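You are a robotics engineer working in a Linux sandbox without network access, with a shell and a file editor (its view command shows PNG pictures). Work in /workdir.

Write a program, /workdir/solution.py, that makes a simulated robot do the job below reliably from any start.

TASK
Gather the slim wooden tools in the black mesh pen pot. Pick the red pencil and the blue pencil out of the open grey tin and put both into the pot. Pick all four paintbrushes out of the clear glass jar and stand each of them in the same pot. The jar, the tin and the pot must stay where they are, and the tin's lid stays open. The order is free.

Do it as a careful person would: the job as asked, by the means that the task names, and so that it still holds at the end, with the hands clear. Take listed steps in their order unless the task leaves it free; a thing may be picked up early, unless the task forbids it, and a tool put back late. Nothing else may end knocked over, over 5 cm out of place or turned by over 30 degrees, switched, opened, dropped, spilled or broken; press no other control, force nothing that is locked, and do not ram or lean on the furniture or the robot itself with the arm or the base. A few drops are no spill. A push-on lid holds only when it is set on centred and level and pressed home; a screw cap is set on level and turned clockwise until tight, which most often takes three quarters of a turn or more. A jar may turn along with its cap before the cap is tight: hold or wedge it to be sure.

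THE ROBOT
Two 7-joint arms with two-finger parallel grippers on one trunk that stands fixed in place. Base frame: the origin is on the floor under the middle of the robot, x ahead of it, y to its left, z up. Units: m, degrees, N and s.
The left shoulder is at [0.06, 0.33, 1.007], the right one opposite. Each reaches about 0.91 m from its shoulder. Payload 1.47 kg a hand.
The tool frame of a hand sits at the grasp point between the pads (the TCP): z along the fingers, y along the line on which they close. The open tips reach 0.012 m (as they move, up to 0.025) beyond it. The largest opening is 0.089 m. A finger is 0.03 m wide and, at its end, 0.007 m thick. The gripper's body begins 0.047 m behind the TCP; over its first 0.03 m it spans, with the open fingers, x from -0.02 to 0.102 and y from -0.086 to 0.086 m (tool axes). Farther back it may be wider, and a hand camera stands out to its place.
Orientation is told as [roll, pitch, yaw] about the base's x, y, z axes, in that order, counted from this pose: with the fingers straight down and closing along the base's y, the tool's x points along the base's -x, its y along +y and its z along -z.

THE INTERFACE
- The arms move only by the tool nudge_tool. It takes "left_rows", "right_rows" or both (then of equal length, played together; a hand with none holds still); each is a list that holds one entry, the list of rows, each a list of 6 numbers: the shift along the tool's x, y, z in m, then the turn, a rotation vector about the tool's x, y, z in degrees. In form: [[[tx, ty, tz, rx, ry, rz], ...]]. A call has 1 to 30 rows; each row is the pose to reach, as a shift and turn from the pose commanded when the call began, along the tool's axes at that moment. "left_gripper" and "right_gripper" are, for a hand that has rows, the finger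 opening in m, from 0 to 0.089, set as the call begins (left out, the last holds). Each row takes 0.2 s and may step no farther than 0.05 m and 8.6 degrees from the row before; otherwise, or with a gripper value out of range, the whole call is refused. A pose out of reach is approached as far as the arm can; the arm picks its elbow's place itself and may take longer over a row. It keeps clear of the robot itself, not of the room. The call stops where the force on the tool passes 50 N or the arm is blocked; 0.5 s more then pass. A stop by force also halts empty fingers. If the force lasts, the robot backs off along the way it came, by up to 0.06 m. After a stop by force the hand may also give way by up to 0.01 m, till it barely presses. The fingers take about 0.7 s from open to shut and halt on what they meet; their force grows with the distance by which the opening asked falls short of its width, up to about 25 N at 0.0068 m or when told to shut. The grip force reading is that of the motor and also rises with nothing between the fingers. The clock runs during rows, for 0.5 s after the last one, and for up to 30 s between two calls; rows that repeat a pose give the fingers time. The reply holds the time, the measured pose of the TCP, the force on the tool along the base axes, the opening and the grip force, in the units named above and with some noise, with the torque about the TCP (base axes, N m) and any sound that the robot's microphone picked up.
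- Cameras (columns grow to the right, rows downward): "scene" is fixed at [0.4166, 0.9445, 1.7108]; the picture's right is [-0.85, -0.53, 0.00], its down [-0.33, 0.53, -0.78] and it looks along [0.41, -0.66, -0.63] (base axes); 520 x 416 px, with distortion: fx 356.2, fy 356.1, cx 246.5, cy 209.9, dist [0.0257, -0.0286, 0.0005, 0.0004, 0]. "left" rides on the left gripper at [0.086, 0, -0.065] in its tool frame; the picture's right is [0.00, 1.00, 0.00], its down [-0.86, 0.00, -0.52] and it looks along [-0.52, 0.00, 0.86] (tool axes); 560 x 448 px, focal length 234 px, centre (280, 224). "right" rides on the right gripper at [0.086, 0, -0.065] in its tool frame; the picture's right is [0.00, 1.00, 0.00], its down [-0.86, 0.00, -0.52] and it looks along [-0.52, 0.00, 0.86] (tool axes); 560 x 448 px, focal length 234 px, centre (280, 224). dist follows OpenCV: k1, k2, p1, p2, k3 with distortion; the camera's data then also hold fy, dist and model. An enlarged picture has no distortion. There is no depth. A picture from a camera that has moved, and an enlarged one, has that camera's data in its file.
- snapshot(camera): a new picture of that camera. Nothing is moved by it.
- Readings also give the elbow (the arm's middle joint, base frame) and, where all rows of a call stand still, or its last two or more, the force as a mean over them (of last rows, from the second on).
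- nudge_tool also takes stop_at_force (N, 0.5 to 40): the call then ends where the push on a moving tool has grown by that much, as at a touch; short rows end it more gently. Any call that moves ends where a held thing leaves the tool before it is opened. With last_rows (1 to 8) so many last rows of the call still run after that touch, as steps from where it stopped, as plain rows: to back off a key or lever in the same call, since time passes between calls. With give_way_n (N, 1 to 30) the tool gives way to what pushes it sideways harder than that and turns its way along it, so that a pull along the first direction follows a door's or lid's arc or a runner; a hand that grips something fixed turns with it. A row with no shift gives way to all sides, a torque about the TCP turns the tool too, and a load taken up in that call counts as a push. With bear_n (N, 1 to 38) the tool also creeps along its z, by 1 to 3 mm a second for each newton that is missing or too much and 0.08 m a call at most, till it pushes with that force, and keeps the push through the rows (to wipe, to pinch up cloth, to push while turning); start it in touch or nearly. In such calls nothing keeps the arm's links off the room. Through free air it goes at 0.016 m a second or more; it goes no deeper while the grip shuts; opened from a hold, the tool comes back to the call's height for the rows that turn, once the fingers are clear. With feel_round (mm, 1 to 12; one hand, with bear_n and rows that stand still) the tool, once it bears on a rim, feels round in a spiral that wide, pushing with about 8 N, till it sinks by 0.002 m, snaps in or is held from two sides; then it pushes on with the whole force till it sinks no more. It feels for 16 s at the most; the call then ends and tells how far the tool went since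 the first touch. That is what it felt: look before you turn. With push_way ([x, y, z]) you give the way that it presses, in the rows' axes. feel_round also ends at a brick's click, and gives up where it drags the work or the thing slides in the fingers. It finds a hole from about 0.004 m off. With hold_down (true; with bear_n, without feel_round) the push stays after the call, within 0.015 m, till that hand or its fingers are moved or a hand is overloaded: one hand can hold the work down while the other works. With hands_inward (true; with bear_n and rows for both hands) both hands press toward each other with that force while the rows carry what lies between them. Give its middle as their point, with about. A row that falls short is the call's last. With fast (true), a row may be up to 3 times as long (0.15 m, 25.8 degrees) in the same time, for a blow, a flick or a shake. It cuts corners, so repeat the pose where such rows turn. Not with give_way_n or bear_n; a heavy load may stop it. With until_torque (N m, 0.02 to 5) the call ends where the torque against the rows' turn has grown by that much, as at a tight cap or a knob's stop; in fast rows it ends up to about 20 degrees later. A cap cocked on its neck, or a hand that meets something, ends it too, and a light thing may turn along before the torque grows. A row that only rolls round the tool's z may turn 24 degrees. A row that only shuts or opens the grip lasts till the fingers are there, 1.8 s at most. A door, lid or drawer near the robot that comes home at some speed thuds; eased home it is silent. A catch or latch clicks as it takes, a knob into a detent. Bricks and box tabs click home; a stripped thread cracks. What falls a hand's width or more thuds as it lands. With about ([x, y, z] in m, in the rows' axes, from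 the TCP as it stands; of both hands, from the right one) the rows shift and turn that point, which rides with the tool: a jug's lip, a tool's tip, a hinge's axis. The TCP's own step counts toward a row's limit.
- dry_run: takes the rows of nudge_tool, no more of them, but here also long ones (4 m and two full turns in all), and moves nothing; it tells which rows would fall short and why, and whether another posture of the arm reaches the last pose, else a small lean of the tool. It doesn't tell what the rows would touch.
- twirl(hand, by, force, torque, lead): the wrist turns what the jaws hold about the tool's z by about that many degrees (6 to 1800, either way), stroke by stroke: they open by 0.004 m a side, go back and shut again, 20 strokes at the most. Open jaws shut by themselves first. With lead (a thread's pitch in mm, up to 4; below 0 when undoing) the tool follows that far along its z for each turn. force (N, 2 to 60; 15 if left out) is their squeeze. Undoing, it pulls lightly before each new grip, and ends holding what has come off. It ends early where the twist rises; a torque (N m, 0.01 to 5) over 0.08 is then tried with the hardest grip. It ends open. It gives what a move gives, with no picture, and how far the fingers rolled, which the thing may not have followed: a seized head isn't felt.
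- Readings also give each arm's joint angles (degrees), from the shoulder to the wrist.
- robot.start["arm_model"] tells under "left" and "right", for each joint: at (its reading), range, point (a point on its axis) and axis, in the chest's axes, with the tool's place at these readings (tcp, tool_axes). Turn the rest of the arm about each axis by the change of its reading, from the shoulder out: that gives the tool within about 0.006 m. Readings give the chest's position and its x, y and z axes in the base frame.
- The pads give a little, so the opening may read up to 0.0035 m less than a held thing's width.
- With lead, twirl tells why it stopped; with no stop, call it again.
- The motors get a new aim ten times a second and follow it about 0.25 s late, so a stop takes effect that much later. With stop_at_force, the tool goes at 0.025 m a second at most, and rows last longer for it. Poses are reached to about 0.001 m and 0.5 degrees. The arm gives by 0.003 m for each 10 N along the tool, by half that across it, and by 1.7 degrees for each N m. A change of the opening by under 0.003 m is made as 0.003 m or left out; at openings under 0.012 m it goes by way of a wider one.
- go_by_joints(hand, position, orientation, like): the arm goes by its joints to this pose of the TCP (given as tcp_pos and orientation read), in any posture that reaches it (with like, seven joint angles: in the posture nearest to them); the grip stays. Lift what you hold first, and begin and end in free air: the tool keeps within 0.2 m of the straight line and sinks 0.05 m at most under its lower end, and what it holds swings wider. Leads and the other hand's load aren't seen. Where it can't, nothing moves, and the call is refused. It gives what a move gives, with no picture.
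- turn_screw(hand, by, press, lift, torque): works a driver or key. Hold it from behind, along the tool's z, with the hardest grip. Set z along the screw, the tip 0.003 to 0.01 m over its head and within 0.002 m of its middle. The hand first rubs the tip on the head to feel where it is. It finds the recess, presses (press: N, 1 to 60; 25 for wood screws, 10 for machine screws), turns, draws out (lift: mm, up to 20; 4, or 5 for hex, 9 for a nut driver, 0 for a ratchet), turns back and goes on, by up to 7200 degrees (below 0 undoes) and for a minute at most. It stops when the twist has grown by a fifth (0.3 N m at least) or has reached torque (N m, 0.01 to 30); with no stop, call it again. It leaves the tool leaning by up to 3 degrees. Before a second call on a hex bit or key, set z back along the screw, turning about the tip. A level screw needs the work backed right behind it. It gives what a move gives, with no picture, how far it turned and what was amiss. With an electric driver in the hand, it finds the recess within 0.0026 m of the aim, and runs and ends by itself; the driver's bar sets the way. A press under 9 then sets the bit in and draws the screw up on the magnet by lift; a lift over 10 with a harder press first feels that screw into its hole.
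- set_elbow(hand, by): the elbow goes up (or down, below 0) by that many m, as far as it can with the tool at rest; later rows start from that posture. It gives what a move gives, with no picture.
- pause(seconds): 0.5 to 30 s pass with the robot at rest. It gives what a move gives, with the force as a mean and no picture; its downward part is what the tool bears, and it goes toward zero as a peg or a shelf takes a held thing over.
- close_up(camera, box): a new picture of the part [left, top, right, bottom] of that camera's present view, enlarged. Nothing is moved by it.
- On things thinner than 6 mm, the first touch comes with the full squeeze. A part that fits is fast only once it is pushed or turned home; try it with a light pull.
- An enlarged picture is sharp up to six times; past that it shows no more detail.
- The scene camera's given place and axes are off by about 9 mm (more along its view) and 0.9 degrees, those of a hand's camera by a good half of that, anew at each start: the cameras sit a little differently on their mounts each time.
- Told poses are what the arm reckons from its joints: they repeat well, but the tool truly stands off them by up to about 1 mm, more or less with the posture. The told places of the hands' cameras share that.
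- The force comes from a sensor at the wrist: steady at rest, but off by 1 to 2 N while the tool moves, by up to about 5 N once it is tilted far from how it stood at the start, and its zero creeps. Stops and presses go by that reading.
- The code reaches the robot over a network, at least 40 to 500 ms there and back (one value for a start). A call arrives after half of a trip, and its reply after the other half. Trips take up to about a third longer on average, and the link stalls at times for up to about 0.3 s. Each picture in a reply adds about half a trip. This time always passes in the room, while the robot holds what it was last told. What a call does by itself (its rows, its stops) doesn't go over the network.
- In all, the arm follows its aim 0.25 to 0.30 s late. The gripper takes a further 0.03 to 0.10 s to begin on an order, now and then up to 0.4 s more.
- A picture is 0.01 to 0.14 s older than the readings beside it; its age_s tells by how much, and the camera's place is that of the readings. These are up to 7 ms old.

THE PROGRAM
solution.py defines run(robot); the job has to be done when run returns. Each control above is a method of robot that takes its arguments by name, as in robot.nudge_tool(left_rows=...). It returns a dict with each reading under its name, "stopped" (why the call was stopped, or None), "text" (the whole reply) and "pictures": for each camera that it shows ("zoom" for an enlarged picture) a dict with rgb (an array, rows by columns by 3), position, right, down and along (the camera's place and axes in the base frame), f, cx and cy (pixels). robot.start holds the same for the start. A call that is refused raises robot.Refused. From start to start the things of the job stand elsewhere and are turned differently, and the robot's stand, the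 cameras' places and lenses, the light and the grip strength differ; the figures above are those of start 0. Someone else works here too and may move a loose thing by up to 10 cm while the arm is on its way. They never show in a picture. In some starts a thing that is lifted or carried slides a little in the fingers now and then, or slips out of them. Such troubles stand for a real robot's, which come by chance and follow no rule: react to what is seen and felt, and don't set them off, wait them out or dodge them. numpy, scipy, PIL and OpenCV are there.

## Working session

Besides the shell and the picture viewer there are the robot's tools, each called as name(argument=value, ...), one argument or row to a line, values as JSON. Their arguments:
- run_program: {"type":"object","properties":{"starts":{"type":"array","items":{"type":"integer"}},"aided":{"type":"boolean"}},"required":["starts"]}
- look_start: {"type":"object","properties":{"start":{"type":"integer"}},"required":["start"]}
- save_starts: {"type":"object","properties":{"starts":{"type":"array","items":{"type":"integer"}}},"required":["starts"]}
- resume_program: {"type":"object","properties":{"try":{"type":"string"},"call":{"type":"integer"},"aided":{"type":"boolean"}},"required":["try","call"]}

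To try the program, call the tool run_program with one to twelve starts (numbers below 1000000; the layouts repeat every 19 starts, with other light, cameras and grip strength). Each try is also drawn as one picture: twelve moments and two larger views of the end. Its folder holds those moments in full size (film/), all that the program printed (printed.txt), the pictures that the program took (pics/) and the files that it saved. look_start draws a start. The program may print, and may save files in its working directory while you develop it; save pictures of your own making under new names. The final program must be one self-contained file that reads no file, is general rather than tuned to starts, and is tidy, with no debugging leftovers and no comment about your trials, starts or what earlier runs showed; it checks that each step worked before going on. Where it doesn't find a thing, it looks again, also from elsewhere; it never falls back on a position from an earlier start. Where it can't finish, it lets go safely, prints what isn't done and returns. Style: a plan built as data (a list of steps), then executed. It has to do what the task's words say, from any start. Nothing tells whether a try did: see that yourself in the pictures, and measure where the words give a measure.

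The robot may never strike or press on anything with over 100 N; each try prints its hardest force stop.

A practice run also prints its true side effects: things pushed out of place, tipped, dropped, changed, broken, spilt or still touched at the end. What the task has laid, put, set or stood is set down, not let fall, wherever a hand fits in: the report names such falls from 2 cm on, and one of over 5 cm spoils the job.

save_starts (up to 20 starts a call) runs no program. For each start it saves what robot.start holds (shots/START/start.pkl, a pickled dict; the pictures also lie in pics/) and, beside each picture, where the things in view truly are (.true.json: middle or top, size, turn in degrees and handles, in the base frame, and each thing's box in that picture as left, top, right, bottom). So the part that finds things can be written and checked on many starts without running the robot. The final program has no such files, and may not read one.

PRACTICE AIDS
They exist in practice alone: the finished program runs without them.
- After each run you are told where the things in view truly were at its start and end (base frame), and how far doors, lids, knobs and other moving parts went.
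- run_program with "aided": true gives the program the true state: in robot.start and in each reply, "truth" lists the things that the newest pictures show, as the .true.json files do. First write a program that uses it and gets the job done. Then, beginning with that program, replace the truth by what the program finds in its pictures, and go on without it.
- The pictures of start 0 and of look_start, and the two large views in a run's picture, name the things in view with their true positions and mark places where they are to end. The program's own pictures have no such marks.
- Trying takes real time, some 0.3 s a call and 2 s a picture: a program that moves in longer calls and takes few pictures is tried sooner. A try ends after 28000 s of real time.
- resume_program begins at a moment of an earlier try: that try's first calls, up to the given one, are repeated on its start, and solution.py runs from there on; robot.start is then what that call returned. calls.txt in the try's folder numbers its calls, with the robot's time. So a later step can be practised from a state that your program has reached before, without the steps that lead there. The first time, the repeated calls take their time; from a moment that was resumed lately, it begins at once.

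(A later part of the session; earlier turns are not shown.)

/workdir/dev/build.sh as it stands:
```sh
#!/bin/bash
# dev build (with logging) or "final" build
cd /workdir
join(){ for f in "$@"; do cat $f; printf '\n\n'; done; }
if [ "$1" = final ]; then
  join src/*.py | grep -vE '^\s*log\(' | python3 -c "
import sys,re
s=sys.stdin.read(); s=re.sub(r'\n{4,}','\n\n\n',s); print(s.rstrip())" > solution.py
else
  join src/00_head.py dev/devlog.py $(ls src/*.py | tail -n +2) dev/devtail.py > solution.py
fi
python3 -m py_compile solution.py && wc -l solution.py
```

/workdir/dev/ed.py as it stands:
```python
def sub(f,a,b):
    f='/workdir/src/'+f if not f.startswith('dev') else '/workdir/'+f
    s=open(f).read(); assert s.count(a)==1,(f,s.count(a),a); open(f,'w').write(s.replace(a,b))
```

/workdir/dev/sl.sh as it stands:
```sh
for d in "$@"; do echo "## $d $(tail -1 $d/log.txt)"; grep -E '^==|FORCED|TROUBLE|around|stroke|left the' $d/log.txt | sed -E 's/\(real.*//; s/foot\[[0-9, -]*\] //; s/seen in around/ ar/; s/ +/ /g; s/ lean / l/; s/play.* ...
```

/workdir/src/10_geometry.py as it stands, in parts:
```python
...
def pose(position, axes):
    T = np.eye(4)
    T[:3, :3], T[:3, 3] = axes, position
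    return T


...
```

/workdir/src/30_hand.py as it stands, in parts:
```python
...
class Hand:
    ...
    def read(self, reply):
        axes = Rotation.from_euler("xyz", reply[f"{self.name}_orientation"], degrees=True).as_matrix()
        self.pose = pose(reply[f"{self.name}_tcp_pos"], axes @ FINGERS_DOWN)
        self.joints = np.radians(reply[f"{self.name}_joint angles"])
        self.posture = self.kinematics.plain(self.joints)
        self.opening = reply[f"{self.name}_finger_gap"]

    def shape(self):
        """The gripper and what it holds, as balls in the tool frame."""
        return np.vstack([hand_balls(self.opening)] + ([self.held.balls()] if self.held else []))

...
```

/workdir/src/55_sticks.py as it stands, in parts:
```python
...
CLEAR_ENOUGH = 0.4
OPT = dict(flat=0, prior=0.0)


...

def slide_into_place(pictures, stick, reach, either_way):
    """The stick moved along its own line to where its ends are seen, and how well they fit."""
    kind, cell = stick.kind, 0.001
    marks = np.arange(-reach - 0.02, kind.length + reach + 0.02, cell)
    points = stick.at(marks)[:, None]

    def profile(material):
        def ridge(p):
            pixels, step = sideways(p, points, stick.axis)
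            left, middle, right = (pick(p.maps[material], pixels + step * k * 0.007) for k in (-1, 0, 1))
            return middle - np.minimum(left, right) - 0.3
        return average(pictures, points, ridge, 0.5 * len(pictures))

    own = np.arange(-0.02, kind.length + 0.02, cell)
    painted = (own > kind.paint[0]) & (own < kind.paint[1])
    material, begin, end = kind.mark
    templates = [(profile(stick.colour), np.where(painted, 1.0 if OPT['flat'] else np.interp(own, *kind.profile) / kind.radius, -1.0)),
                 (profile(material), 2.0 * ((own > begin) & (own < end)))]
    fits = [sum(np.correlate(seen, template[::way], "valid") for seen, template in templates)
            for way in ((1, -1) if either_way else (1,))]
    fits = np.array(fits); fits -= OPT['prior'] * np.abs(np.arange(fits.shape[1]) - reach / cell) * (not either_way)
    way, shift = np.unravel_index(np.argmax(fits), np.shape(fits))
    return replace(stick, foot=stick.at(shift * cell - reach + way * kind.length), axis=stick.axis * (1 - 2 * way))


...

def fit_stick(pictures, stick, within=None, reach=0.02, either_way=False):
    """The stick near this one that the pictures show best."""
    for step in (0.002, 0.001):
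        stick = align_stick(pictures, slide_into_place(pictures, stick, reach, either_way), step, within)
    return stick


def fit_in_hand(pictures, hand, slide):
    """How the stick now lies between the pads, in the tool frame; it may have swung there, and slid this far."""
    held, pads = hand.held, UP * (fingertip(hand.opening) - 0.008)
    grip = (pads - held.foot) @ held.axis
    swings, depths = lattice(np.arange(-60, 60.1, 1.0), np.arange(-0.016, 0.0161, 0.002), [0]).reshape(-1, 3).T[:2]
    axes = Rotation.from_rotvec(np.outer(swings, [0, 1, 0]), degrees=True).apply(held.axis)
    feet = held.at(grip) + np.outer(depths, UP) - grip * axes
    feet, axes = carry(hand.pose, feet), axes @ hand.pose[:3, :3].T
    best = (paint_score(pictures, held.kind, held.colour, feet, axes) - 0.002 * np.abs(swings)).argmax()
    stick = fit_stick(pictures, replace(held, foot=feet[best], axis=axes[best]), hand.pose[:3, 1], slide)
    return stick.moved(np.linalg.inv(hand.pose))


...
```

```bash
cd /workdir; python3 - <<'EOF'
exec(open('/workdir/dev/ed.py').read())
sub('55_sticks.py','''OPT = dict(flat=0, prior=0.0)
''','')
sub('55_sticks.py','''1.0 if OPT['flat'] else np.interp(own, *kind.profile) / kind.radius, -1.0))''','''1.0, -1.0))''')
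sub('55_sticks.py','''    fits = [sum(np.correlate(seen, template[::way], "valid") for seen, template in templates)
            for way in ((1, -1) if either_way else (1,))]
    fits = np.array(fits); fits -= OPT['prior'] * np.abs(np.arange(fits.shape[1]) - reach / cell) * (not either_way)
''','''    fits = np.array([sum(np.correlate(seen, template[::way], "valid") for seen, template in templates)
                     for way in ((1, -1) if either_way else (1,))])
    fits -= doubt * np.abs(np.arange(fits.shape[1]) - reach / cell)
''')
sub('55_sticks.py','''def slide_into_place(pictures, stick, reach, either_way):
    """The stick moved along its own line to where its ends are seen, and how well they fit."""''','''def slide_into_place(pictures, stick, reach, either_way, doubt):
    """The stick moved along its own line to where its ends are seen; each millimetre of that counts as `doubt` against."""''')
sub('55_sticks.py','''reach=0.02, either_way=False):''','''reach=0.02, either_way=False, doubt=0.0):''')
sub('55_sticks.py','''slide_into_place(pictures, stick, reach, either_way), step''','''slide_into_place(pictures, stick, reach, either_way, doubt), step''')
sub('55_sticks.py','''hand.pose[:3, 1], slide)''','''hand.pose[:3, 1], slide, doubt=0.15)''')
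EOF
dev/build.sh; time python3 dev/t_g.py 0 3 7 12 18 2>&1 | cut -c1-230
```

```text
1970 solution.py
layout 0 pot [ 0.579 -0.202  0.8  ] tin [0.672 0.22 ]
  blue pencil 4s grip 128 slant 0 way 1 depth 4 l c=2.7 head 0 down 90 q=[10, 40, 5, 84, -4, 56, -74] pinch 0.0 room 7.8 out 80 
        -> l c=2.9 head 0 down 29 q=[66, 44, -19, 80, -67, 38, 105] lean 29 to 0 room 6.4 66.7
  red pencil  4s grip 128 slant 0 way 1 depth 4 l c=6.1 head 180 down 86 q=[10, 36, 5, 89, -2, 59, -74] pinch 0.0 room 2.2 out 80 
        -> l c=3.7 head 1 down 25 q=[66, 44, -17, 81, -75, 42, 105] lean 26 to -16 room 5.4 2.3
  red brush   9s grip 168 slant 12 way -1 depth 4 r c=4.8 head 43 down 10 q=[-11, 14, -2, 123, 109, 59, 46] pinch 0.0 room 6.7 out 250 
        -> r c=2.5 head -33 down 35 q=[23, 5, 1, 125, -76, 44, -77] lean 25 to -10 room 5.2 4.9
  black brush 8s grip 168 slant 36 way 1 depth 6 r c=1.7 head 80 down 32 q=[-22, 34, 11, 81, 53, 78, -108] pinch 0.0 room 8.8 out 220 
        -> r c=1.9 head -9 down 60 q=[19, 4, -1, 120, -26, 31, 36] lean 25 to 10 room 12.2 2.3
  blue brush  8s grip 180 slant 12 way -1 depth 4 r c=4.2 head 79 down 12 q=[-24, 39, 9, 84, 72, 85, 63] pinch 0.0 room 8.7 out 240 
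        -> r c=4.1 head -41 down 40 q=[22, 5, 1, 122, -65, 49, -73] lean 28 to -41 room 5.3 -1.3
  red brush   6s grip 168 slant 36 way 1 depth 6 r c=1.1 head 40 down 46 q=[-2, 12, 5, 111, 54, 31, -73] pinch 0.0 room 9.2 out 170 
        -> r c=3.8 head -14 down 62 q=[13, 1, -1, 124, -23, 32, 58] lean 28 to -41 room 4.0 -2.0
layout 3 pot [0.647 0.079 0.8  ] tin [0.672 0.27 ]
  blue pencil 3s grip 128 slant 0 way -1 depth 4 l c=4.0 head 180 down 90 q=[15, 38, -7, 88, 6, 55, 96] pinch 0.0 room 7.8 out 80 
        -> l c=2.3 head 23 down 27 q=[40, 26, -6, 106, -86, 46, -58] lean 27 to 23 room 7.8 115.9
  red pencil  3s grip 128 slant 0 way -1 depth 4 l c=7.4 head 180 down 86 q=[15, 34, -7, 92, 5, 58, 96] pinch 0.0 room 2.2 out 80 
        -> l c=2.7 head 29 down 26 q=[40, 25, -5, 108, -84, 53, -55] lean 26 to 29 room 6.9 12.3
  red brush   9s grip 168 slant 12 way -1 depth 4 r c=5.0 head 43 down 10 q=[-5, 13, -1, 124, 115, 55, 43] pinch 0.0 room 6.7 out 250 
        -> r c=2.9 head -3 down 39 q=[43, 33, -7, 88, -60, 32, -94] lean 27 to -3 room 10.0 1.2
  black brush 8s grip 168 slant 36 way 1 depth 6 r c=1.7 head 80 down 32 q=[-18, 32, 11, 85, 55, 73, -107] pinch 0.0 room 8.8 out 220 
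        -> r c=2.2 head 33 down 58 q=[33, 36, 2, 78, -3, 34, 9] lean 22 to 20 room 6.1 3.0
  blue brush  7s grip 180 slant 12 way 1 depth 4 r c=3.8 head 85 down 12 q=[-23, 42, 16, 79, 67, 84, -115] pinch 0.0 room 7.8 out 240 
        -> r c=4.2 head -13 down 31 q=[59, 44, -18, 73, -57, 46, 74] lean 28 to 41 room 12.6 -1.2
  red brush   6s grip 168 slant 36 way 1 depth 6 r c=1.0 head -23 down 45 q=[26, 14, -9, 108, -53, 33, 73] pinch 0.0 room 13.1 out 170 
        -> r c=3.0 head 30 down 56 q=[36, 34, 1, 82, -7, 31, 13] lean 20 to 25 room 7.1 0.4
layout 7 pot [ 0.631 -0.065  0.8  ] tin [0.572 0.27 ]
  blue pencil 4s grip 128 slant 0 way 1 depth 4 l c=2.7 head 0 down 90 q=[8, 20, 3, 115, -2, 45, -78] pinch 0.0 room 7.8 out 80 
        -> l c=3.1 head 11 down 29 q=[54, 35, -13, 93, -77, 42, 114] lean 29 to 11 room 6.5 126.5
  red pencil  4s grip 128 slant 0 way 1 depth 4 l c=6.1 head 180 down 86 q=[9, 17, 3, 119, 0, 48, -78] pinch 0.0 room 2.2 out 80 
        -> l c=3.7 head 14 down 25 q=[53, 33, -10, 96, -83, 48, 119] lean 25 to 10 room 4.1 11.8
  red brush   10s grip 168 slant 12 way 1 depth 2 r c=4.7 head -75 down 13 q=[50, 38, -12, 85, -59, 99, 116] pinch 0.0 room 5.6 out 250 
        -> r c=2.9 head -20 down 34 q=[39, 20, -7, 105, -74, 42, 96] lean 24 to 8 room 9.5 4.1
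  blue brush  9s grip 180 slant 36 way 1 depth 6 r c=2.1 head -31 down 40 q=[21, -2, 4, 125, -65, 45, 99] pinch 0.0 room 3.4 out 220 
        -> r c=1.8 head 29 down 62 q=[23, 21, 3, 97, 1, 34, -4] lean 26 to 29 room 7.5 1.3
  black brush 7s grip 180 slant 36 way 1 depth 6 r c=6.5 head -60 down 41 q=[32, 11, -1, 108, -53, 72, 112] pinch 0.8 room -3.3 out 250 
        -> r c=2.9 head 4 down 62 q=[26, 18, -4, 101, -13, 34, 42] lean 27 to -22 room 6.3 -1.2
  red brush   6s grip 168 slant 36 way 1 depth 6 r c=1.6 head -72 down 40 q=[35, 17, -4, 101, -48, 81, 119] pinch 0.0 room 17.1 out 160 
        -> r c=3.4 head -4 down 60 q=[28, 17, -5, 105, -22, 34, 57] lean 26 to -29 room 3.9 -1.2
layout 12 pot [ 0.696 -0.087  0.8  ] tin [0.622 0.27 ]
  blue pencil 4s grip 128 slant 0 way 1 depth 4 l c=2.7 head 0 down 90 q=[7, 28, 4, 103, -3, 49, -78] pinch 0.0 room 7.8 out 80 
        -> l c=2.7 head 11 down 29 q=[57, 49, -25, 75, -59, 35, 101] lean 29 to 11 room 6.5 108.4
  red pencil  5s grip 128 slant 0 way 1 depth 4 l c=6.1 head 180 down 86 q=[7, 25, 4, 106, -1, 52, -79] pinch 0.0 room 2.2 out 80 
        -> l c=3.4 head 14 down 25 q=[57, 46, -22, 79, -69, 40, 108] lean 25 to 10 room 4.1 11.8
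  red brush   11s grip 168 slant 12 way -1 depth 4 r c=5.0 head 43 down 10 q=[-2, 5, -5, 134, 116, 57, 41] pinch 0.0 room 6.7 out 250 
        -> r c=2.8 head -20 down 34 q=[35, 29, -9, 94, -71, 37, -91] lean 24 to 8 room 7.6 4.1
  black brush 9s grip 168 slant 36 way 1 depth 6 r c=1.8 head 86 down 32 q=[-17, 26, 7, 93, 56, 79, -114] pinch 0.0 room 7.3 out 220 
        -> r c=1.9 head 22 down 59 q=[22, 28, 2, 90, -2, 32, -4] lean 24 to 37 room 12.0 2.9
  blue brush  7s grip 180 slant 12 way 1 depth 4 r c=3.9 head 91 down 11 q=[-23, 38, 13, 86, 67, 91, -119] pinch 0.0 room 6.8 out 240 
        -> r c=4.1 head -22 down 39 q=[38, 28, -16, 94, -55, 34, 88] lean 27 to -22 room 5.0 -1.3
  red brush   5s grip 168 slant 36 way 1 depth 6 r c=1.2 head -23 down 45 q=[22, 6, -3, 118, -58, 34, 79] pinch 0.0 room 13.1 out 170 
        -> r c=3.1 head 33 down 58 q=[15, 29, 6, 88, 9, 31, -14] lean 22 to 20 room 6.4 -0.3
layout 18 pot [0.671 0.062 0.8  ] tin [0.622 0.27 ]
  blue pencil 4s grip 128 slant 0 way 1 depth 4 l c=2.7 head 0 down 90 q=[7, 28, 4, 103, -3, 49, -78] pinch 0.0 room 7.8 out 80 
        -> l c=3.1 head 23 down 27 q=[44, 31, -11, 99, -81, 44, 119] lean 27 to 23 room 7.8 149.3
  red pencil  5s grip 128 slant 0 way 1 depth 4 l c=6.1 head 180 down 86 q=[7, 25, 4, 106, -1, 52, -79] pinch 0.0 room 2.2 out 80 
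        -> l c=3.6 head 29 down 26 q=[44, 30, -10, 101, -80, 51, 122] lean 26 to 29 room 6.9 12.3
  red brush   9s grip 168 slant 12 way 1 depth 4 r c=5.3 head 43 down 10 q=[-1, 5, -6, 134, 116, 57, -139] pinch 0.0 room 6.7 out 250 
        -> r c=2.9 head -3 down 39 q=[50, 36, -21, 87, -48, 26, 79] lean 27 to -3 room 10.0 1.2
  black brush 9s grip 168 slant 36 way 1 depth 6 r c=1.8 head 86 down 32 q=[-17, 26, 7, 93, 56, 79, -113] pinch 0.0 room 7.3 out 220 
        -> r c=3.0 head 30 down 56 q=[33, 36, 1, 78, -5, 32, 10] lean 20 to 25 room 15.2 0.4
  blue brush  7s grip 180 slant 12 way 1 depth 4 r c=3.9 head 91 down 11 q=[-23, 38, 13, 86, 67, 91, -119] pinch 0.0 room 6.8 out 240 
        -> r c=3.5 head -8 down 40 q=[50, 41, -18, 76, -43, 36, 67] lean 29 to 11 room 3.6 -1.3
  red brush   6s grip 168 slant 36 way 1 depth 6 r c=1.2 head -23 down 45 q=[22, 6, -3, 118, -58, 34, 79] pinch 0.0 room 13.1 out 170 
        -> r c=3.1 head 15 down 53 q=[37, 32, -6, 86, -16, 28, 30] lean 17 to 13 room 12.1 1.7
real	3m32.266s
user	3m31.729s
sys	0m0.544s
```

run_program(
  starts=[68,69,70,71,72,73,74,75,76,77,78,79],
  aided=true,
)

```text
start 68: the program ran to its end; ended at 708 s after 292 calls; force stops 0; side effects: none; picture: runs/028_start68/film.png
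truly, at the start (base frame, m): art brush middle [0.581, -0.23, 0.926], turned -72.0 degrees; pen pot top [0.547, 0.039, 0.804], turned -68.0 degrees; display stand middle [1.169, 0.624, 0.935], turned 92.0 degrees; art brush middle [0.592, -0.224, 0.926], turned -40.0 degrees; art brush middle [0.597, -0.207, 0.926], turned 7.0 degrees; art brush middle [0.59, -0.197, 0.924], turned 4.0 degrees; pencil middle [0.572, 0.27, 0.806], turned -90.0 degrees; pencil middle [0.538, 0.27, 0.806], turned -90.0 degrees; brush jar middle [0.575, -0.21, 0.875], turned -90.0 degrees; pen pot middle [0.547, 0.039, 0.849], turned -68.0 degrees; cash tin lid middle [0.656, 0.27, 0.924], turned to 105.0 degrees (shut 0.0, open 105.0); cash tin middle [0.572, 0.27, 0.829], turned -90.0 degrees
truly, at the end (base frame, m): art brush middle [0.576, 0.044, 0.898], turned 29.0 degrees; display stand middle [1.169, 0.624, 0.935], turned 92.0 degrees; art brush middle [0.565, 0.063, 0.899], turned 32.0 degrees; art brush middle [0.55, 0.07, 0.899], turned 53.0 degrees; art brush middle [0.577, 0.036, 0.9], turned 23.0 degrees; pencil middle [0.561, 0.043, 0.876], turned 31.0 degrees; pencil middle [0.559, 0.05, 0.878], turned 32.0 degrees; cash tin lid middle [0.656, 0.27, 0.924], turned to 105.0 degrees (shut 0.0, open 105.0); brush jar middle [0.575, -0.21, 0.875], turned -90.0 degrees; cash tin middle [0.572, 0.27, 0.829], turned -90.0 degrees
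truly, parts that move: cash tin lid turns from 0 (shut) to 105 (open) degrees: 105 at the start, 105 to 105 on the way, 105 at the end; tag topper punch lever turns from 0 (shut) to 11 (open) degrees: -0 at the start, -0 to -0 on the way, -0 at the end

start 69: the program ran to its end; ended at 793 s after 355 calls; force stops 0; side effects: none; picture: runs/028_start69/film.png
truly, at the start (base frame, m): art brush middle [0.631, -0.23, 0.926], turned -72.0 degrees; pen pot top [0.696, -0.087, 0.804], turned 100.0 degrees; display stand middle [1.253, 0.605, 0.935], turned -90.0 degrees; art brush middle [0.642, -0.224, 0.926], turned -40.0 degrees; art brush middle [0.647, -0.207, 0.926], turned 7.0 degrees; art brush middle [0.64, -0.197, 0.924], turned 4.0 degrees; pencil middle [0.622, 0.27, 0.806], turned -90.0 degrees; pencil middle [0.588, 0.27, 0.806], turned -90.0 degrees; cash tin lid middle [0.706, 0.27, 0.924], turned to 105.0 degrees (shut 0.0, open 105.0); cash tin middle [0.622, 0.27, 0.829], turned -90.0 degrees
truly, at the end (base frame, m): art brush middle [0.727, -0.082, 0.896], turned 14.0 degrees; pen pot top [0.696, -0.087, 0.804], turned 100.0 degrees; display stand middle [1.253, 0.605, 0.935], turned -90.0 degrees; art brush middle [0.726, -0.09, 0.898], turned 9.0 degrees; art brush middle [0.726, -0.098, 0.9], turned 6.0 degrees; art brush middle [0.718, -0.062, 0.901], turned 15.0 degrees; pencil middle [0.71, -0.079, 0.876], turned 17.0 degrees; pencil middle [0.708, -0.072, 0.877], turned 17.0 degrees; cash tin lid middle [0.706, 0.27, 0.924], turned to 105.0 degrees (shut 0.0, open 105.0); brush jar middle [0.625, -0.21, 0.875], turned -90.0 degrees; cash tin middle [0.622, 0.27, 0.829], turned -90.0 degrees
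truly, parts that move: cash tin lid turns from 0 (shut) to 105 (open) degrees: 105 at the start, 105 to 105 on the way, 105 at the end; tag topper punch lever turns from 0 (shut) to 11 (open) degrees: -0 at the start, -0 to -0 on the way, -0 at the end

start 70: the program ran to its end; ended at 844 s after 371 calls; force stops 0; side effects: none; picture: runs/028_start70/film.png
truly, at the start (base frame, m): art brush middle [0.631, -0.28, 0.926], turned -72.0 degrees; pen pot top [0.547, -0.095, 0.804], turned -77.0 degrees; display stand middle [1.253, 0.555, 0.935], turned -90.0 degrees; art brush middle [0.642, -0.274, 0.926], turned -40.0 degrees; art brush middle [0.647, -0.257, 0.926], turned 7.0 degrees; art brush middle [0.64, -0.247, 0.924], turned 4.0 degrees; pencil middle [0.622, 0.22, 0.806], turned -90.0 degrees; pencil middle [0.588, 0.22, 0.806], turned -90.0 degrees; cash tin lid middle [0.706, 0.22, 0.924], turned to 105.0 degrees (shut 0.0, open 105.0); pen pot middle [0.547, -0.095, 0.849], turned -77.0 degrees; cash tin middle [0.622, 0.22, 0.829], turned -90.0 degrees; brush jar middle [0.625, -0.26, 0.875], turned -90.0 degrees
truly, at the end (base frame, m): art brush middle [0.572, -0.115, 0.898], turned -23.0 degrees; pen pot top [0.547, -0.095, 0.804], turned -77.0 degrees; display stand middle [1.253, 0.555, 0.935], turned -90.0 degrees; art brush middle [0.575, -0.079, 0.9], turned 0.0 degrees; art brush middle [0.566, -0.121, 0.9], turned -25.0 degrees; art brush middle [0.576, -0.093, 0.901], turned 3.0 degrees; pencil middle [0.566, -0.106, 0.878], turned 14.0 degrees; pencil middle [0.563, -0.087, 0.876], turned 0.0 degrees; brush jar middle [0.625, -0.26, 0.875], turned -90.0 degrees; cash tin lid middle [0.706, 0.22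, 0.924], turned to 105.0 degrees (shut 0.0, open 105.0)
truly, parts that move: cash tin lid turns from 0 (shut) to 105 (open) degrees: 105 at the start, 105 to 105 on the way, 105 at the end; tag topper punch lever turns from 0 (shut) to 11 (open) degrees: -0 at the start, -0 to -0 on the way, -0 at the end

start 71: the program ran to its end; ended at 1908 s after 731 calls; force stops 0; side effects: pencil on the floor; picture: runs/028_start71/film.png
truly, at the start (base frame, m): art brush middle [0.681, -0.18, 0.926], turned -72.0 degrees; pen pot top [0.741, 0.126, 0.804], turned 138.0 degrees; display stand middle [1.309, 0.63, 0.935], turned -86.0 degrees; art brush middle [0.692, -0.174, 0.926], turned -40.0 degrees; art brush middle [0.697, -0.157, 0.926], turned 7.0 degrees; art brush middle [0.69, -0.147, 0.924], turned 4.0 degrees; pencil middle [0.672, 0.32, 0.806], turned -90.0 degrees
truly, at the end (base frame, m): art brush middle [0.771, 0.133, 0.898], turned 30.0 degrees; pen pot top [0.741, 0.126, 0.804], turned 138.0 degrees; display stand middle [1.309, 0.63, 0.935], turned -86.0 degrees; art brush middle [0.767, 0.15, 0.905], turned 15.0 degrees; art brush middle [0.745, 0.094, 0.899], turned -60.0 degrees; art brush middle [0.753, 0.099, 0.897], turned -55.0 degrees; pencil middle [0.756, 0.132, 0.876], turned 34.0 degrees; pencil middle [0.359, 0.284, 0.004], turned -8.0 degrees; cash tin lid middle [0.756, 0.32, 0.924], turned to 105.0 degrees (shut 0.0, open 105.0)
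truly, parts that move: cash tin lid turns from 0 (shut) to 105 (open) degrees: 105 at the start, 105 to 105 on the way, 105 at the end; tag topper punch lever turns from 0 (shut) to 11 (open) degrees: -0 at the start, -0 to -0 on the way, -0 at the end; green ink pad lid turns from 0 (shut) to 150 (open) degrees: -0 at the start, -0 to -0 on the way, -0 at the end
Not done: put pencil 2 of 2 into the pot: it is not seen

start 72: the program ran to its end; ended at 598 s after 268 calls; force stops 0; side effects: none; picture: runs/028_start72/film.png
truly, at the start (base frame, m): art brush middle [0.631, -0.23, 0.926], turned -72.0 degrees; pen pot top [0.628, 0.108, 0.804], turned 155.0 degrees; display stand middle [1.253, 0.605, 0.935], turned -90.0 degrees; art brush middle [0.642, -0.224, 0.926], turned -40.0 degrees; art brush middle [0.647, -0.207, 0.926], turned 7.0 degrees; art brush middle [0.64, -0.197, 0.924], turned 4.0 degrees; pencil middle [0.622, 0.27, 0.806], turned -90.0 degrees; pencil middle [0.588, 0.27, 0.806], turned -90.0 degrees; pen pot middle [0.628, 0.108, 0.849], turned 155.0 degrees; brush jar middle [0.625, -0.21, 0.875], turned -90.0 degrees; cash tin lid middle [0.706, 0.27, 0.924], turned to 105.0 degrees (shut 0.0, open 105.0)
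truly, at the end (base frame, m): art brush middle [0.647, 0.133, 0.899], turned 28.0 degrees; pen pot top [0.628, 0.108, 0.804], turned 155.0 degrees; display stand middle [1.253, 0.605, 0.935], turned -90.0 degrees; art brush middle [0.658, 0.113, 0.898], turned 25.0 degrees; art brush middle [0.66, 0.105, 0.901], turned 23.0 degrees; art brush middle [0.642, 0.139, 0.9], turned 32.0 degrees; pencil middle [0.64, 0.12, 0.876], turned 29.0 degrees; pencil middle [0.643, 0.113, 0.876], turned 29.0 degrees; cash tin lid middle [0.706, 0.27, 0.924], turned to 105.0 degrees (shut 0.0, open 105.0); brush jar middle [0.625, -0.21, 0.875], turned -90.0 degrees; cash tin middle [0.622, 0.27, 0.829], turned -90.0 degrees
truly, parts that move: cash tin lid turns from 0 (shut) to 105 (open) degrees: 105 at the start, 105 to 105 on the way, 105 at the end; tag topper punch lever turns from 0 (shut) to 11 (open) degrees: -0 at the start, -0 to -0 on the way, -0 at the end

start 73: the program ran to its end; ended at 596 s after 267 calls; force stops 0; side effects: none; picture: runs/028_start73/film.png
truly, at the start (base frame, m): art brush middle [0.581, -0.18, 0.926], turned -72.0 degrees; pen pot top [0.524, -0.017, 0.804], turned -73.0 degrees; display stand middle [1.167, 0.635, 0.935], turned 89.0 degrees; art brush middle [0.592, -0.174, 0.926], turned -40.0 degrees; art brush middle [0.597, -0.157, 0.926], turned 7.0 degrees; art brush middle [0.59, -0.147, 0.924], turned 4.0 degrees; pencil middle [0.572, 0.32, 0.806], turned -90.0 degrees; pencil middle [0.538, 0.32, 0.806], turned -90.0 degrees; brush jar middle [0.575, -0.16, 0.875], turned -90.0 degrees; pen pot middle [0.524, -0.017, 0.849], turned -73.0 degrees; cash tin lid middle [0.656, 0.32, 0.924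], turned to 105.0 degrees (shut 0.0, open 105.0)
truly, at the end (base frame, m): art brush middle [0.555, -0.027, 0.897], turned -3.0 degrees; pen pot top [0.525, -0.019, 0.804], turned -72.0 degrees; display stand middle [1.167, 0.635, 0.935], turned 89.0 degrees; art brush middle [0.553, -0.036, 0.899], turned -4.0 degrees; art brush middle [0.551, 0.003, 0.901], turned 6.0 degrees; art brush middle [0.555, -0.012, 0.897], turned 1.0 degrees; pencil middle [0.54, -0.006, 0.877], turned 5.0 degrees; pencil middle [0.541, -0.02, 0.876], turned 1.0 degrees; cash tin lid middle [0.656, 0.32, 0.924], turned to 105.0 degrees (shut 0.0, open 105.0); cash tin middle [0.572, 0.32, 0.829], turned -90.0 degrees
truly, parts that move: cash tin lid turns from 0 (shut) to 105 (open) degrees: 105 at the start, 105 to 105 on the way, 105 at the end; tag topper punch lever turns from 0 (shut) to 11 (open) degrees: -0 at the start, -0 to -0 on the way, -0 at the end

start 74: the program ran to its end; ended at 686 s after 279 calls; force stops 0; side effects: none; picture: runs/028_start74/film.png
truly, at the start (base frame, m): art brush middle [0.581, -0.23, 0.926], turned -72.0 degrees; pen pot top [0.612, -0.044, 0.804], turned -100.0 degrees; display stand middle [1.203, 0.605, 0.935], turned -90.0 degrees; art brush middle [0.592, -0.224, 0.926], turned -40.0 degrees; art brush middle [0.597, -0.207, 0.926], turned 7.0 degrees; art brush middle [0.59, -0.197, 0.924], turned 4.0 degrees; pencil middle [0.572, 0.27, 0.806], turned -90.0 degrees; pencil middle [0.538, 0.27, 0.806], turned -90.0 degrees; cash tin lid middle [0.656, 0.27, 0.924], turned to 105.0 degrees (shut 0.0, open 105.0); brush jar middle [0.575, -0.21, 0.875], turned -90.0 degrees; cash tin middle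 [0.572, 0.27, 0.829], turned -90.0 degrees; pen pot middle [0.612, -0.044, 0.849], turned -100.0 degrees
truly, at the end (base frame, m): art brush middle [0.643, -0.046, 0.897], turned 5.0 degrees; pen pot top [0.612, -0.044, 0.804], turned -100.0 degrees; display stand middle [1.203, 0.605, 0.935], turned -90.0 degrees; art brush middle [0.641, -0.054, 0.898], turned -1.0 degrees; art brush middle [0.637, -0.025, 0.9], turned 10.0 degrees; art brush middle [0.64, -0.062, 0.9], turned -4.0 degrees; pencil middle [0.628, -0.041, 0.876], turned 8.0 degrees; pencil middle [0.627, -0.034, 0.876], turned 8.0 degrees; cash tin lid middle [0.656, 0.27, 0.924], turned to 105.0 degrees (shut 0.0, open 105.0); brush jar middle [0.575, -0.21, 0.875], turned -90.0 degrees; cash tin middle [0.572, 0.27, 0.829], turned -90.0 degrees
truly, parts that move: cash tin lid turns from 0 (shut) to 105 (open) degrees: 105 at the start, 105 to 105 on the way, 105 at the end; tag topper punch lever turns from 0 (shut) to 11 (open) degrees: -0 at the start, -0 to -0 on the way, -0 at the end

start 75: the program ran to its end; ended at 903 s after 365 calls; force stops 0; side effects: none; picture: runs/028_start75/film.png
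truly, at the start (base frame, m): art brush middle [0.631, -0.23, 0.926], turned -72.0 degrees; pen pot top [0.671, 0.062, 0.804], turned 151.0 degrees; display stand middle [1.22, 0.599, 0.935], turned 87.0 degrees; art brush middle [0.642, -0.224, 0.926], turned -40.0 degrees; art brush middle [0.647, -0.207, 0.926], turned 7.0 degrees; art brush middle [0.64, -0.197, 0.924], turned 4.0 degrees; pencil middle [0.622, 0.27, 0.806], turned -90.0 degrees; pencil middle [0.588, 0.27, 0.806], turned -90.0 degrees; pen pot middle [0.671, 0.062, 0.849], turned 151.0 degrees; cash tin lid middle [0.706, 0.27, 0.924], turned to 105.0 degrees (shut 0.0, open 105.0); cash tin middle [0.622, 0.27, 0.829], turned -90.0 degrees
truly, at the end (base frame, m): art brush middle [0.7, 0.072, 0.898], turned 32.0 degrees; pen pot top [0.671, 0.062, 0.804], turned 151.0 degrees; display stand middle [1.22, 0.599, 0.935], turned 87.0 degrees; art brush middle [0.703, 0.064, 0.9], turned 27.0 degrees; art brush middle [0.688, 0.089, 0.899], turned 39.0 degrees; art brush middle [0.704, 0.056, 0.902], turned 25.0 degrees; pencil middle [0.686, 0.07, 0.876], turned 36.0 degrees; pencil middle [0.681, 0.075, 0.876], turned 35.0 degrees; cash tin lid middle [0.706, 0.27, 0.924], turned to 105.0 degrees (shut 0.0, open 105.0); brush jar middle [0.625, -0.21, 0.875], turned -90.0 degrees; cash tin middle [0.622, 0.27, 0.829], turned -90.0 degrees
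truly, parts that move: cash tin lid turns from 0 (shut) to 105 (open) degrees: 105 at the start, 105 to 105 on the way, 105 at the end; tag topper punch lever turns from 0 (shut) to 11 (open) degrees: -0 at the start, -0 to -0 on the way, -0 at the end

start 76: the program ran to its end; ended at 904 s after 377 calls; force stops 0; side effects: jar of brushes art brush4 on the floor; picture: runs/028_start76/film.png
truly, at the start (base frame, m): art brush middle [0.681, -0.28, 0.926], turned -72.0 degrees; pen pot top [0.579, -0.202, 0.804], turned 10.0 degrees; display stand middle [1.288, 0.561, 0.935], turned 101.0 degrees; art brush middle [0.692, -0.274, 0.926], turned -40.0 degrees; art brush middle [0.697, -0.257, 0.926], turned 7.0 degrees; art brush middle [0.69, -0.247, 0.924], turned 4.0 degrees; pencil middle [0.672, 0.22, 0.806], turned -90.0 degrees; pencil middle [0.638, 0.22, 0.806], turned -90.0 degrees; pen pot middle [0.579, -0.202, 0.849], turned 10.0 degrees; brush jar middle [0.675, -0.26, 0.875], turned -90.0 degrees
truly, at the end (base frame, m): art brush middle [0.609, -0.208, 0.897], turned -1.0 degrees; pen pot top [0.579, -0.202, 0.804], turned 10.0 degrees; display stand middle [1.288, 0.561, 0.935], turned 101.0 degrees; art brush middle [0.602, -0.225, 0.901], turned -17.0 degrees; art brush middle [0.606, -0.186, 0.9], turned 4.0 degrees; art brush middle [0.002, -0.253, 0.003], turned -8.0 degrees; pencil middle [0.595, -0.201, 0.876], turned 2.0 degrees; pencil middle [0.595, -0.193, 0.877], turned 2.0 degrees; pen pot middle [0.579, -0.202, 0.849], turned 10.0 degrees; brush jar middle [0.675, -0.26, 0.875], turned -90.0 degrees
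truly, parts that move: cash tin lid turns from 0 (shut) to 105 (open) degrees: 105 at the start, 105 to 105 on the way, 105 at the end; tag topper punch lever turns from 0 (shut) to 11 (open) degrees: -0 at the start, -0 to -0 on the way, -0 at the end
Not done: stand paintbrush 4 of 4 in the pot: it found no way there; nothing moved

start 77: the program ran to its end; ended at 695 s after 268 calls; force stops 0; side effects: none; picture: runs/028_start77/film.png
truly, at the start (base frame, m): art brush middle [0.631, -0.23, 0.926], turned -72.0 degrees; pen pot top [0.556, 0.093, 0.804], turned -180.0 degrees; display stand middle [1.253, 0.605, 0.935], turned -90.0 degrees; art brush middle [0.642, -0.224, 0.926], turned -40.0 degrees; art brush middle [0.647, -0.207, 0.926], turned 7.0 degrees; art brush middle [0.64, -0.197, 0.924], turned 4.0 degrees; pencil middle [0.622, 0.27, 0.806], turned -90.0 degrees; pencil middle [0.588, 0.27, 0.806], turned -90.0 degrees; pen pot middle [0.556, 0.093, 0.849], turned -180.0 degrees; brush jar middle [0.625, -0.21, 0.875], turned -90.0 degrees; cash tin lid middle [0.706, 0.27, 0.924], turned to 105.0 degrees (shut 0.0, open 105.0); cash tin middle [0.622, 0.27, 0.829], turned -90.0 degrees
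truly, at the end (base frame, m): art brush middle [0.586, 0.099, 0.899], turned 31.0 degrees; pen pot top [0.556, 0.093, 0.804], turned -180.0 degrees; display stand middle [1.253, 0.605, 0.935], turned -90.0 degrees; art brush middle [0.589, 0.092, 0.901], turned 26.0 degrees; art brush middle [0.578, 0.114, 0.898], turned 29.0 degrees; art brush middle [0.58, 0.07, 0.903], turned -19.0 degrees; pencil middle [0.573, 0.098, 0.877], turned 35.0 degrees; pencil middle [0.562, 0.113, 0.878], turned 31.0 degrees; cash tin lid middle [0.706, 0.27, 0.924], turned to 105.0 degrees (shut 0.0, open 105.0); brush jar middle [0.625, -0.21, 0.875], turned -90.0 degrees; cash tin middle [0.622, 0.27, 0.829], turned -90.0 degrees
truly, parts that move: cash tin lid turns from 0 (shut) to 105 (open) degrees: 105 at the start, 105 to 105 on the way, 105 at the end; tag topper punch lever turns from 0 (shut) to 11 (open) degrees: -0 at the start, -0 to -0 on the way, -0 at the end

start 78: the program ran to its end; ended at 718 s after 290 calls; force stops 0; side effects: none; picture: runs/028_start78/film.png
truly, at the start (base frame, m): art brush middle [0.631, -0.18, 0.926], turned -72.0 degrees; pen pot top [0.664, 0.021, 0.804], turned 79.0 degrees; display stand middle [1.242, 0.699, 0.935], turned 88.0 degrees; art brush middle [0.642, -0.174, 0.926], turned -40.0 degrees; art brush middle [0.647, -0.157, 0.926], turned 7.0 degrees; art brush middle [0.64, -0.147, 0.924], turned 4.0 degrees; pencil middle [0.622, 0.32, 0.806], turned -90.0 degrees; pencil middle [0.588, 0.32, 0.806], turned -90.0 degrees; brush jar middle [0.625, -0.16, 0.875], turned -90.0 degrees; cash tin lid middle [0.706, 0.32, 0.924], turned to 105.0 degrees (shut 0.0, open 105.0)
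truly, at the end (base frame, m): art brush middle [0.686, 0.043, 0.897], turned 29.0 degrees; pen pot top [0.664, 0.021, 0.804], turned 79.0 degrees; display stand middle [1.242, 0.699, 0.935], turned 88.0 degrees; art brush middle [0.695, 0.019, 0.899], turned 14.0 degrees; art brush middle [0.68, 0.049, 0.9], turned 32.0 degrees; art brush middle [0.689, 0.027, 0.902], turned 20.0 degrees; pencil middle [0.677, 0.03, 0.876], turned 27.0 degrees; pencil middle [0.686, 0.023, 0.879], turned 32.0 degrees; cash tin lid middle [0.706, 0.32, 0.924], turned to 105.0 degrees (shut 0.0, open 105.0); cash tin middle [0.622, 0.32, 0.829], turned -90.0 degrees
truly, parts that move: cash tin lid turns from 0 (shut) to 105 (open) degrees: 105 at the start, 105 to 105 on the way, 105 at the end; tag topper punch lever turns from 0 (shut) to 11 (open) degrees: -0 at the start, -0 to -0 on the way, -0 at the end

start 79: the program ran to its end; ended at 856 s after 303 calls; force stops 0; side effects: none; picture: runs/028_start79/film.png
truly, at the start (base frame, m): art brush middle [0.681, -0.23, 0.926], turned -72.0 degrees; pen pot top [0.647, 0.079, 0.804], turned 141.0 degrees; display stand middle [1.303, 0.605, 0.935], turned -90.0 degrees; art brush middle [0.692, -0.224, 0.926], turned -40.0 degrees; art brush middle [0.697, -0.207, 0.926], turned 7.0 degrees; art brush middle [0.69, -0.197, 0.924], turned 4.0 degrees; pencil middle [0.672, 0.27, 0.806], turned -90.0 degrees; pencil middle [0.638, 0.27, 0.806], turned -90.0 degrees
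truly, at the end (base frame, m): art brush middle [0.678, 0.086, 0.897], turned 29.0 degrees; pen pot top [0.647, 0.079, 0.804], turned 141.0 degrees; display stand middle [1.303, 0.605, 0.935], turned -90.0 degrees; art brush middle [0.665, 0.105, 0.899], turned 31.0 degrees; art brush middle [0.678, 0.078, 0.9], turned 26.0 degrees; art brush middle [0.659, 0.11, 0.901], turned 34.0 degrees; pencil middle [0.662, 0.085, 0.876], turned 31.0 degrees; pencil middle [0.658, 0.091, 0.876], turned 31.0 degrees
truly, parts that move: cash tin lid turns from 0 (shut) to 105 (open) degrees: 105 at the start, 105 to 105 on the way, 105 at the end; tag topper punch lever turns from 0 (shut) to 11 (open) degrees: -0 at the start, -0 to -0 on the way, -0 at the end
```

```bash
cd /workdir; W=420 bash dev/sl.sh runs/028_start* | grep -E "##|SLIP|TROUBLE" | cut -c1-420; for d in 028_start71 028_start76 027_start63; do echo "#### $d"; grep -n -B9 -A2 "left the" runs/$d/log.txt | grep -v truth | cut -c1-260 | head -24; done
```

```text
## runs/028_start68 end real 952 s
 |== stand paintbrush 4 of 4 in the pot  | TROUBLE the blue brush did not go down into the pot
## runs/028_start69 end real 1074 s
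 |== put pencil 1 of 2 into the pot  | TROUBLE the blue pencil did not go down into the pot x2 | TROUBLE the pot or the held tool has moved | ar blue pencil 0.93 mid[573, 29, 802] l89 to -90 | ar blue pencil 0.94 mid[573, 28, 803] l89 to -90
## runs/028_start70 end real 1065 s
 |== put pencil 1 of 2 into the pot  | REAL SLIP | TROUBLE the left hand was stopped on its way | ar blue pencil 0.95 mid[691, -11, 803] l90 to -31 | ar blue pencil 0.95 mid[689, -9, 802] l89 to -32
 |== stand paintbrush 1 of 4 in the pot  | TROUBLE the red brush did not go down into the pot | TROUBLE the pot or the held tool has moved
## runs/028_start71 end real 2098 s
 |== put pencil 2 of 2 into the pot  | REAL SLIP | TROUBLE the left hand was stopped on its way | TROUBLE it is not seen x15
## runs/028_start72 end real 842 s
## runs/028_start73 end real 834 s
## runs/028_start74 end real 894 s
## runs/028_start75 end real 1129 s
 |== put pencil 1 of 2 into the pot  | REAL SLIP | TROUBLE the left hand was stopped on its way | TROUBLE the blue pencil has been moved
 |== put pencil 2 of 2 into the pot  | stroke [-44, -2, 0] | TROUBLE there is no room to take the blue pencil | stroke [-36, -2, 0] | TROUBLE there is no room to take the blue pencil
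 |== stand paintbrush 3 of 4 in the pot  | TROUBLE the blue brush did not go down into the pot
## runs/028_start76 end real 1209 s
 |== stand paintbrush 4 of 4 in the pot  | TROUBLE it found no way there; nothing moved x16
 |== take the hands away  | TROUBLE it found no way there; nothing moved x3 | REAL SLIP | TROUBLE the right hand was stopped on its way
## runs/028_start77 end real 881 s
## runs/028_start78 end real 955 s
 |== stand paintbrush 4 of 4 in the pot  | TROUBLE the red brush did not go down into the pot
## runs/028_start79 end real 1060 s
 |== stand paintbrush 1 of 4 in the pot  | TROUBLE it found no way there; nothing moved x2
#### 028_start71
92-  aim 1.00 side -0.9 along 0.0 pic 38
93-    play l t=256.1 [641, 276, 833] miss 0.1 0.2 gap 0.0147 F [0.1, -0.2, 0.6] [24, 35, -23, 93, 15, 59, -94]  
94-    play l t=260.2 [641, 276, 827] miss 3.7 0.2 gap 0.0147 F [0.3, 0.3, 1.1] [23, 36, -22, 93, 15, 58, -95] stopped in row 15 (left hand): the force on the tool changed by as much as was asked; the commanded pose now lies on the row's line, as far along as 
95-    play l t=261.7 [641, 276, 827] miss 0.4 0.1 gap 0.0147 F [0.0, 0.4, 2.3] [23, 36, -22, 93, 15, 58, -95]  
96-    play l t=263.8 [641, 276, 826] miss 0.1 0.1 gap 0.0064 F [0.3, 0.6, 2.4] [23, 36, -22, 93, 15, 58, -95]  
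97-    play l t=266.2 [641, 276, 906] miss 0.5 0.1 gap 0.0064 F [0.2, 0.2, 0.3] [23, 30, -23, 88, 12, 68, -93]  
98-  placing left c=3.1 at [759, 111, 931] head 32 down 25 q=[44, 42, -22, 85, -70, 44, 106] | grip 128.0 slant 0.0 way 1 depth 3.8 | red pencil 0.88 foot[721, 106, 807] mid[758, 117, 885] lean 26 to 16 (real 328)
99-    play l t=271.7 [733, 249, 1052] miss 1.4 0.3 gap 0.0064 F [0.0, 0.8, 0.3] [48, 37, -46, 73, -11, 63, -3]  
100-    TEXT heard: thud, thud
101:    play l t=274.0 [765, 198, 1079] miss 82.1 31.4 gap 0.0 F [0.1, 0.3, 0.7] [57, 44, -57, 73, -12, 52, 28] stopped in row 6 (left hand): the held thing left the tool; the commanded pose is now the measured one heard: thud, thud
102-  TROUBLE the left hand was stopped on its way
103-    ELBOW 0.026
#### 028_start76
413-  TROUBLE it found no way there; nothing moved
414-    play r t=877.9 [726, -330, 996] miss 0.9 0.3 gap 0.0077 F [0.4, 0.4, -1.1] [152, -53, -143, 47, 7, 88, 85]  
415-    play r t=880.0 [726, -325, 882] miss 1.0 0.2 gap 0.0077 F [0.4, 0.3, -0.9] [148, -56, -142, 62, 5, 74, 82]  
416-    ELBOW 0.016
417-    play r t=881.1 [726, -326, 882] miss 0.4 0.2 gap 0.0077 F [0.6, 0.7, -1.4] [158, -52, -159, 61, 20, 75, 75]  
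418-    play r t=886.1 [638, -423, 1184] miss 0.6 0.4 gap 0.0077 F [-0.3, 0.2, -0.6] [132, -14, -136, 73, -4, 78, 26]  
419-    play r t=887.9 [576, -468, 1247] miss 0.7 0.1 gap 0.0077 F [-0.1, 0.2, -0.8] [121, 0, -136, 78, 0, 80, 0]  
420-  TROUBLE it found no way there; nothing moved
421-    TEXT heard: thud, thud, thud
422:    play r t=890.8 [659, -443, 1156] miss 221.1 46.7 gap 0.0 F [0.5, 0.4, -1.1] [132, -27, -138, 63, 7, 85, 42] stopped in row 9 (right hand): the held thing left the tool; the commanded pose is now the measured one heard: thud, thud, thud
423-  TROUBLE the right hand was stopped on its way
424-    play r t=894.8 [420, -450, 1171] miss 0.8 0.2 gap 0.0 F [0.0, 0.2, -0.5] [115, 20, -153, 102, 24, 98, -96]  
#### 027_start63
52-    play l t=126.0 [572, 177, 958] miss 0.5 0.3 gap 0.0889 F [-0.1, 0.0, 0.0] [11, 13, 6, 102, -1, 65, -72]  
53-  aim 0.86 side 0.0 along 0.0 pic 22
54-    play l t=128.2 [572, 176, 878] miss 0.4 0.3 gap 0.0148 F [0.2, 0.0, 0.3] [11, 18, 6, 109, -2, 53, -72]  
55-  aim 0.89 side -0.1 along 0.0 pic 23
56-    play l t=131.3 [573, 176, 833] miss 0.6 0.2 gap 0.0148 F [0.0, 0.0, 0.3] [11, 22, 6, 112, -3, 46, -71]  
57-    play l t=134.7 [573, 176, 827] miss 4.1 0.2 gap 0.0148 F [0.1, 0.1, 0.6] [11, 22, 6, 112, -3, 46, -71] stopped in row 13 (left hand): the force on the tool changed by as much as was asked; the commanded pose now lies on the row's line, as far along as t
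58-    play l t=135.7 [573, 176, 827] miss 0.5 0.1 gap 0.0148 F [0.0, 0.0, 0.5] [11, 22, 6, 112, -3, 45, -71]  
59-    play l t=137.6 [573, 176, 826] miss 0.7 0.1 gap 0.0 F [0.3, 0.0, 0.5] [11, 22, 6, 112, -3, 45, -71]  
60-  TROUBLE the fingers did not close on the blue pencil alone
61:    play l t=138.5 [573, 177, 837] miss 120.9 0.3 gap 0.0 F [-0.1, 0.0, -0.1] [11, 21, 6, 112, -3, 47, -71] stopped in row 1 (left hand): the held thing left the tool; the commanded pose is now the measured one 
62-    play r t=143.4 [421, -450, 1170] miss 0.9 0.2 gap 0.0889 F [0.3, -0.3, -0.6] [51, -38, -50, 103, -16, 94, -57]  
63-    ELBOW 0.043
--
242-    play r t=546.5 [552, -103, 1038] miss 1.2 0.3 gap 0.0215 F [-1.8, -0.2, -0.6] [41, 50, 10, 49, -57, 127, 135]  
243-  aim 0.90 side 0.0 along 0.0 pic 85
244-    play r t=548.7 [553, -176, 1004] miss 0.6 0.1 gap 0.0144 F [-1.9, -0.2, -0.6] [32, 37, 11, 76, -54, 115, 143]  
245-  aim 0.53 side 0.0 along 0.0 pic 86
246-    play r t=552.4 [554, -221, 984] miss 0.2 0.1 gap 0.0144 F [-1.9, -0.4, -0.7] [26, 32, 12, 87, -55, 108, 145]  
247-    play r t=554.3 [554, -221, 984] miss 0.2 0.1 gap 0.0074 F [-1.8, -0.4, -0.7] [26, 32, 12, 87, -55, 108, 145]  
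248-    play r t=557.5 [528, -187, 1147] miss 0.8 0.1 gap 0.0074 F [-1.6, -0.3, -1.0] [34, 28, 11, 68, -59, 126, 129]  
249-  placing right c=2.2 at [576, -21, 979] head 11 down 59 q=[31, 8, 1, 117, -24, 28, 37] | grip 168.0 slant 36.0 way 1 depth 5.7 | red brush 0.98 foot[523, -39, 808] mid[565, -25, 912] lean 23 to 18 (real 954)
250-    TEXT heard: thud
251:    play r t=562.0 [597, -90, 1097] miss 76.3 38.2 gap 0.0 F [0.0, -0.2, -1.5] [21, 23, 23, 74, -43, 91, 74] stopped in row 14 (right hand): the held thing left the tool; the commanded pose is now the measured one heard: thud
252-  TROUBLE the right hand was stopped on its way
```

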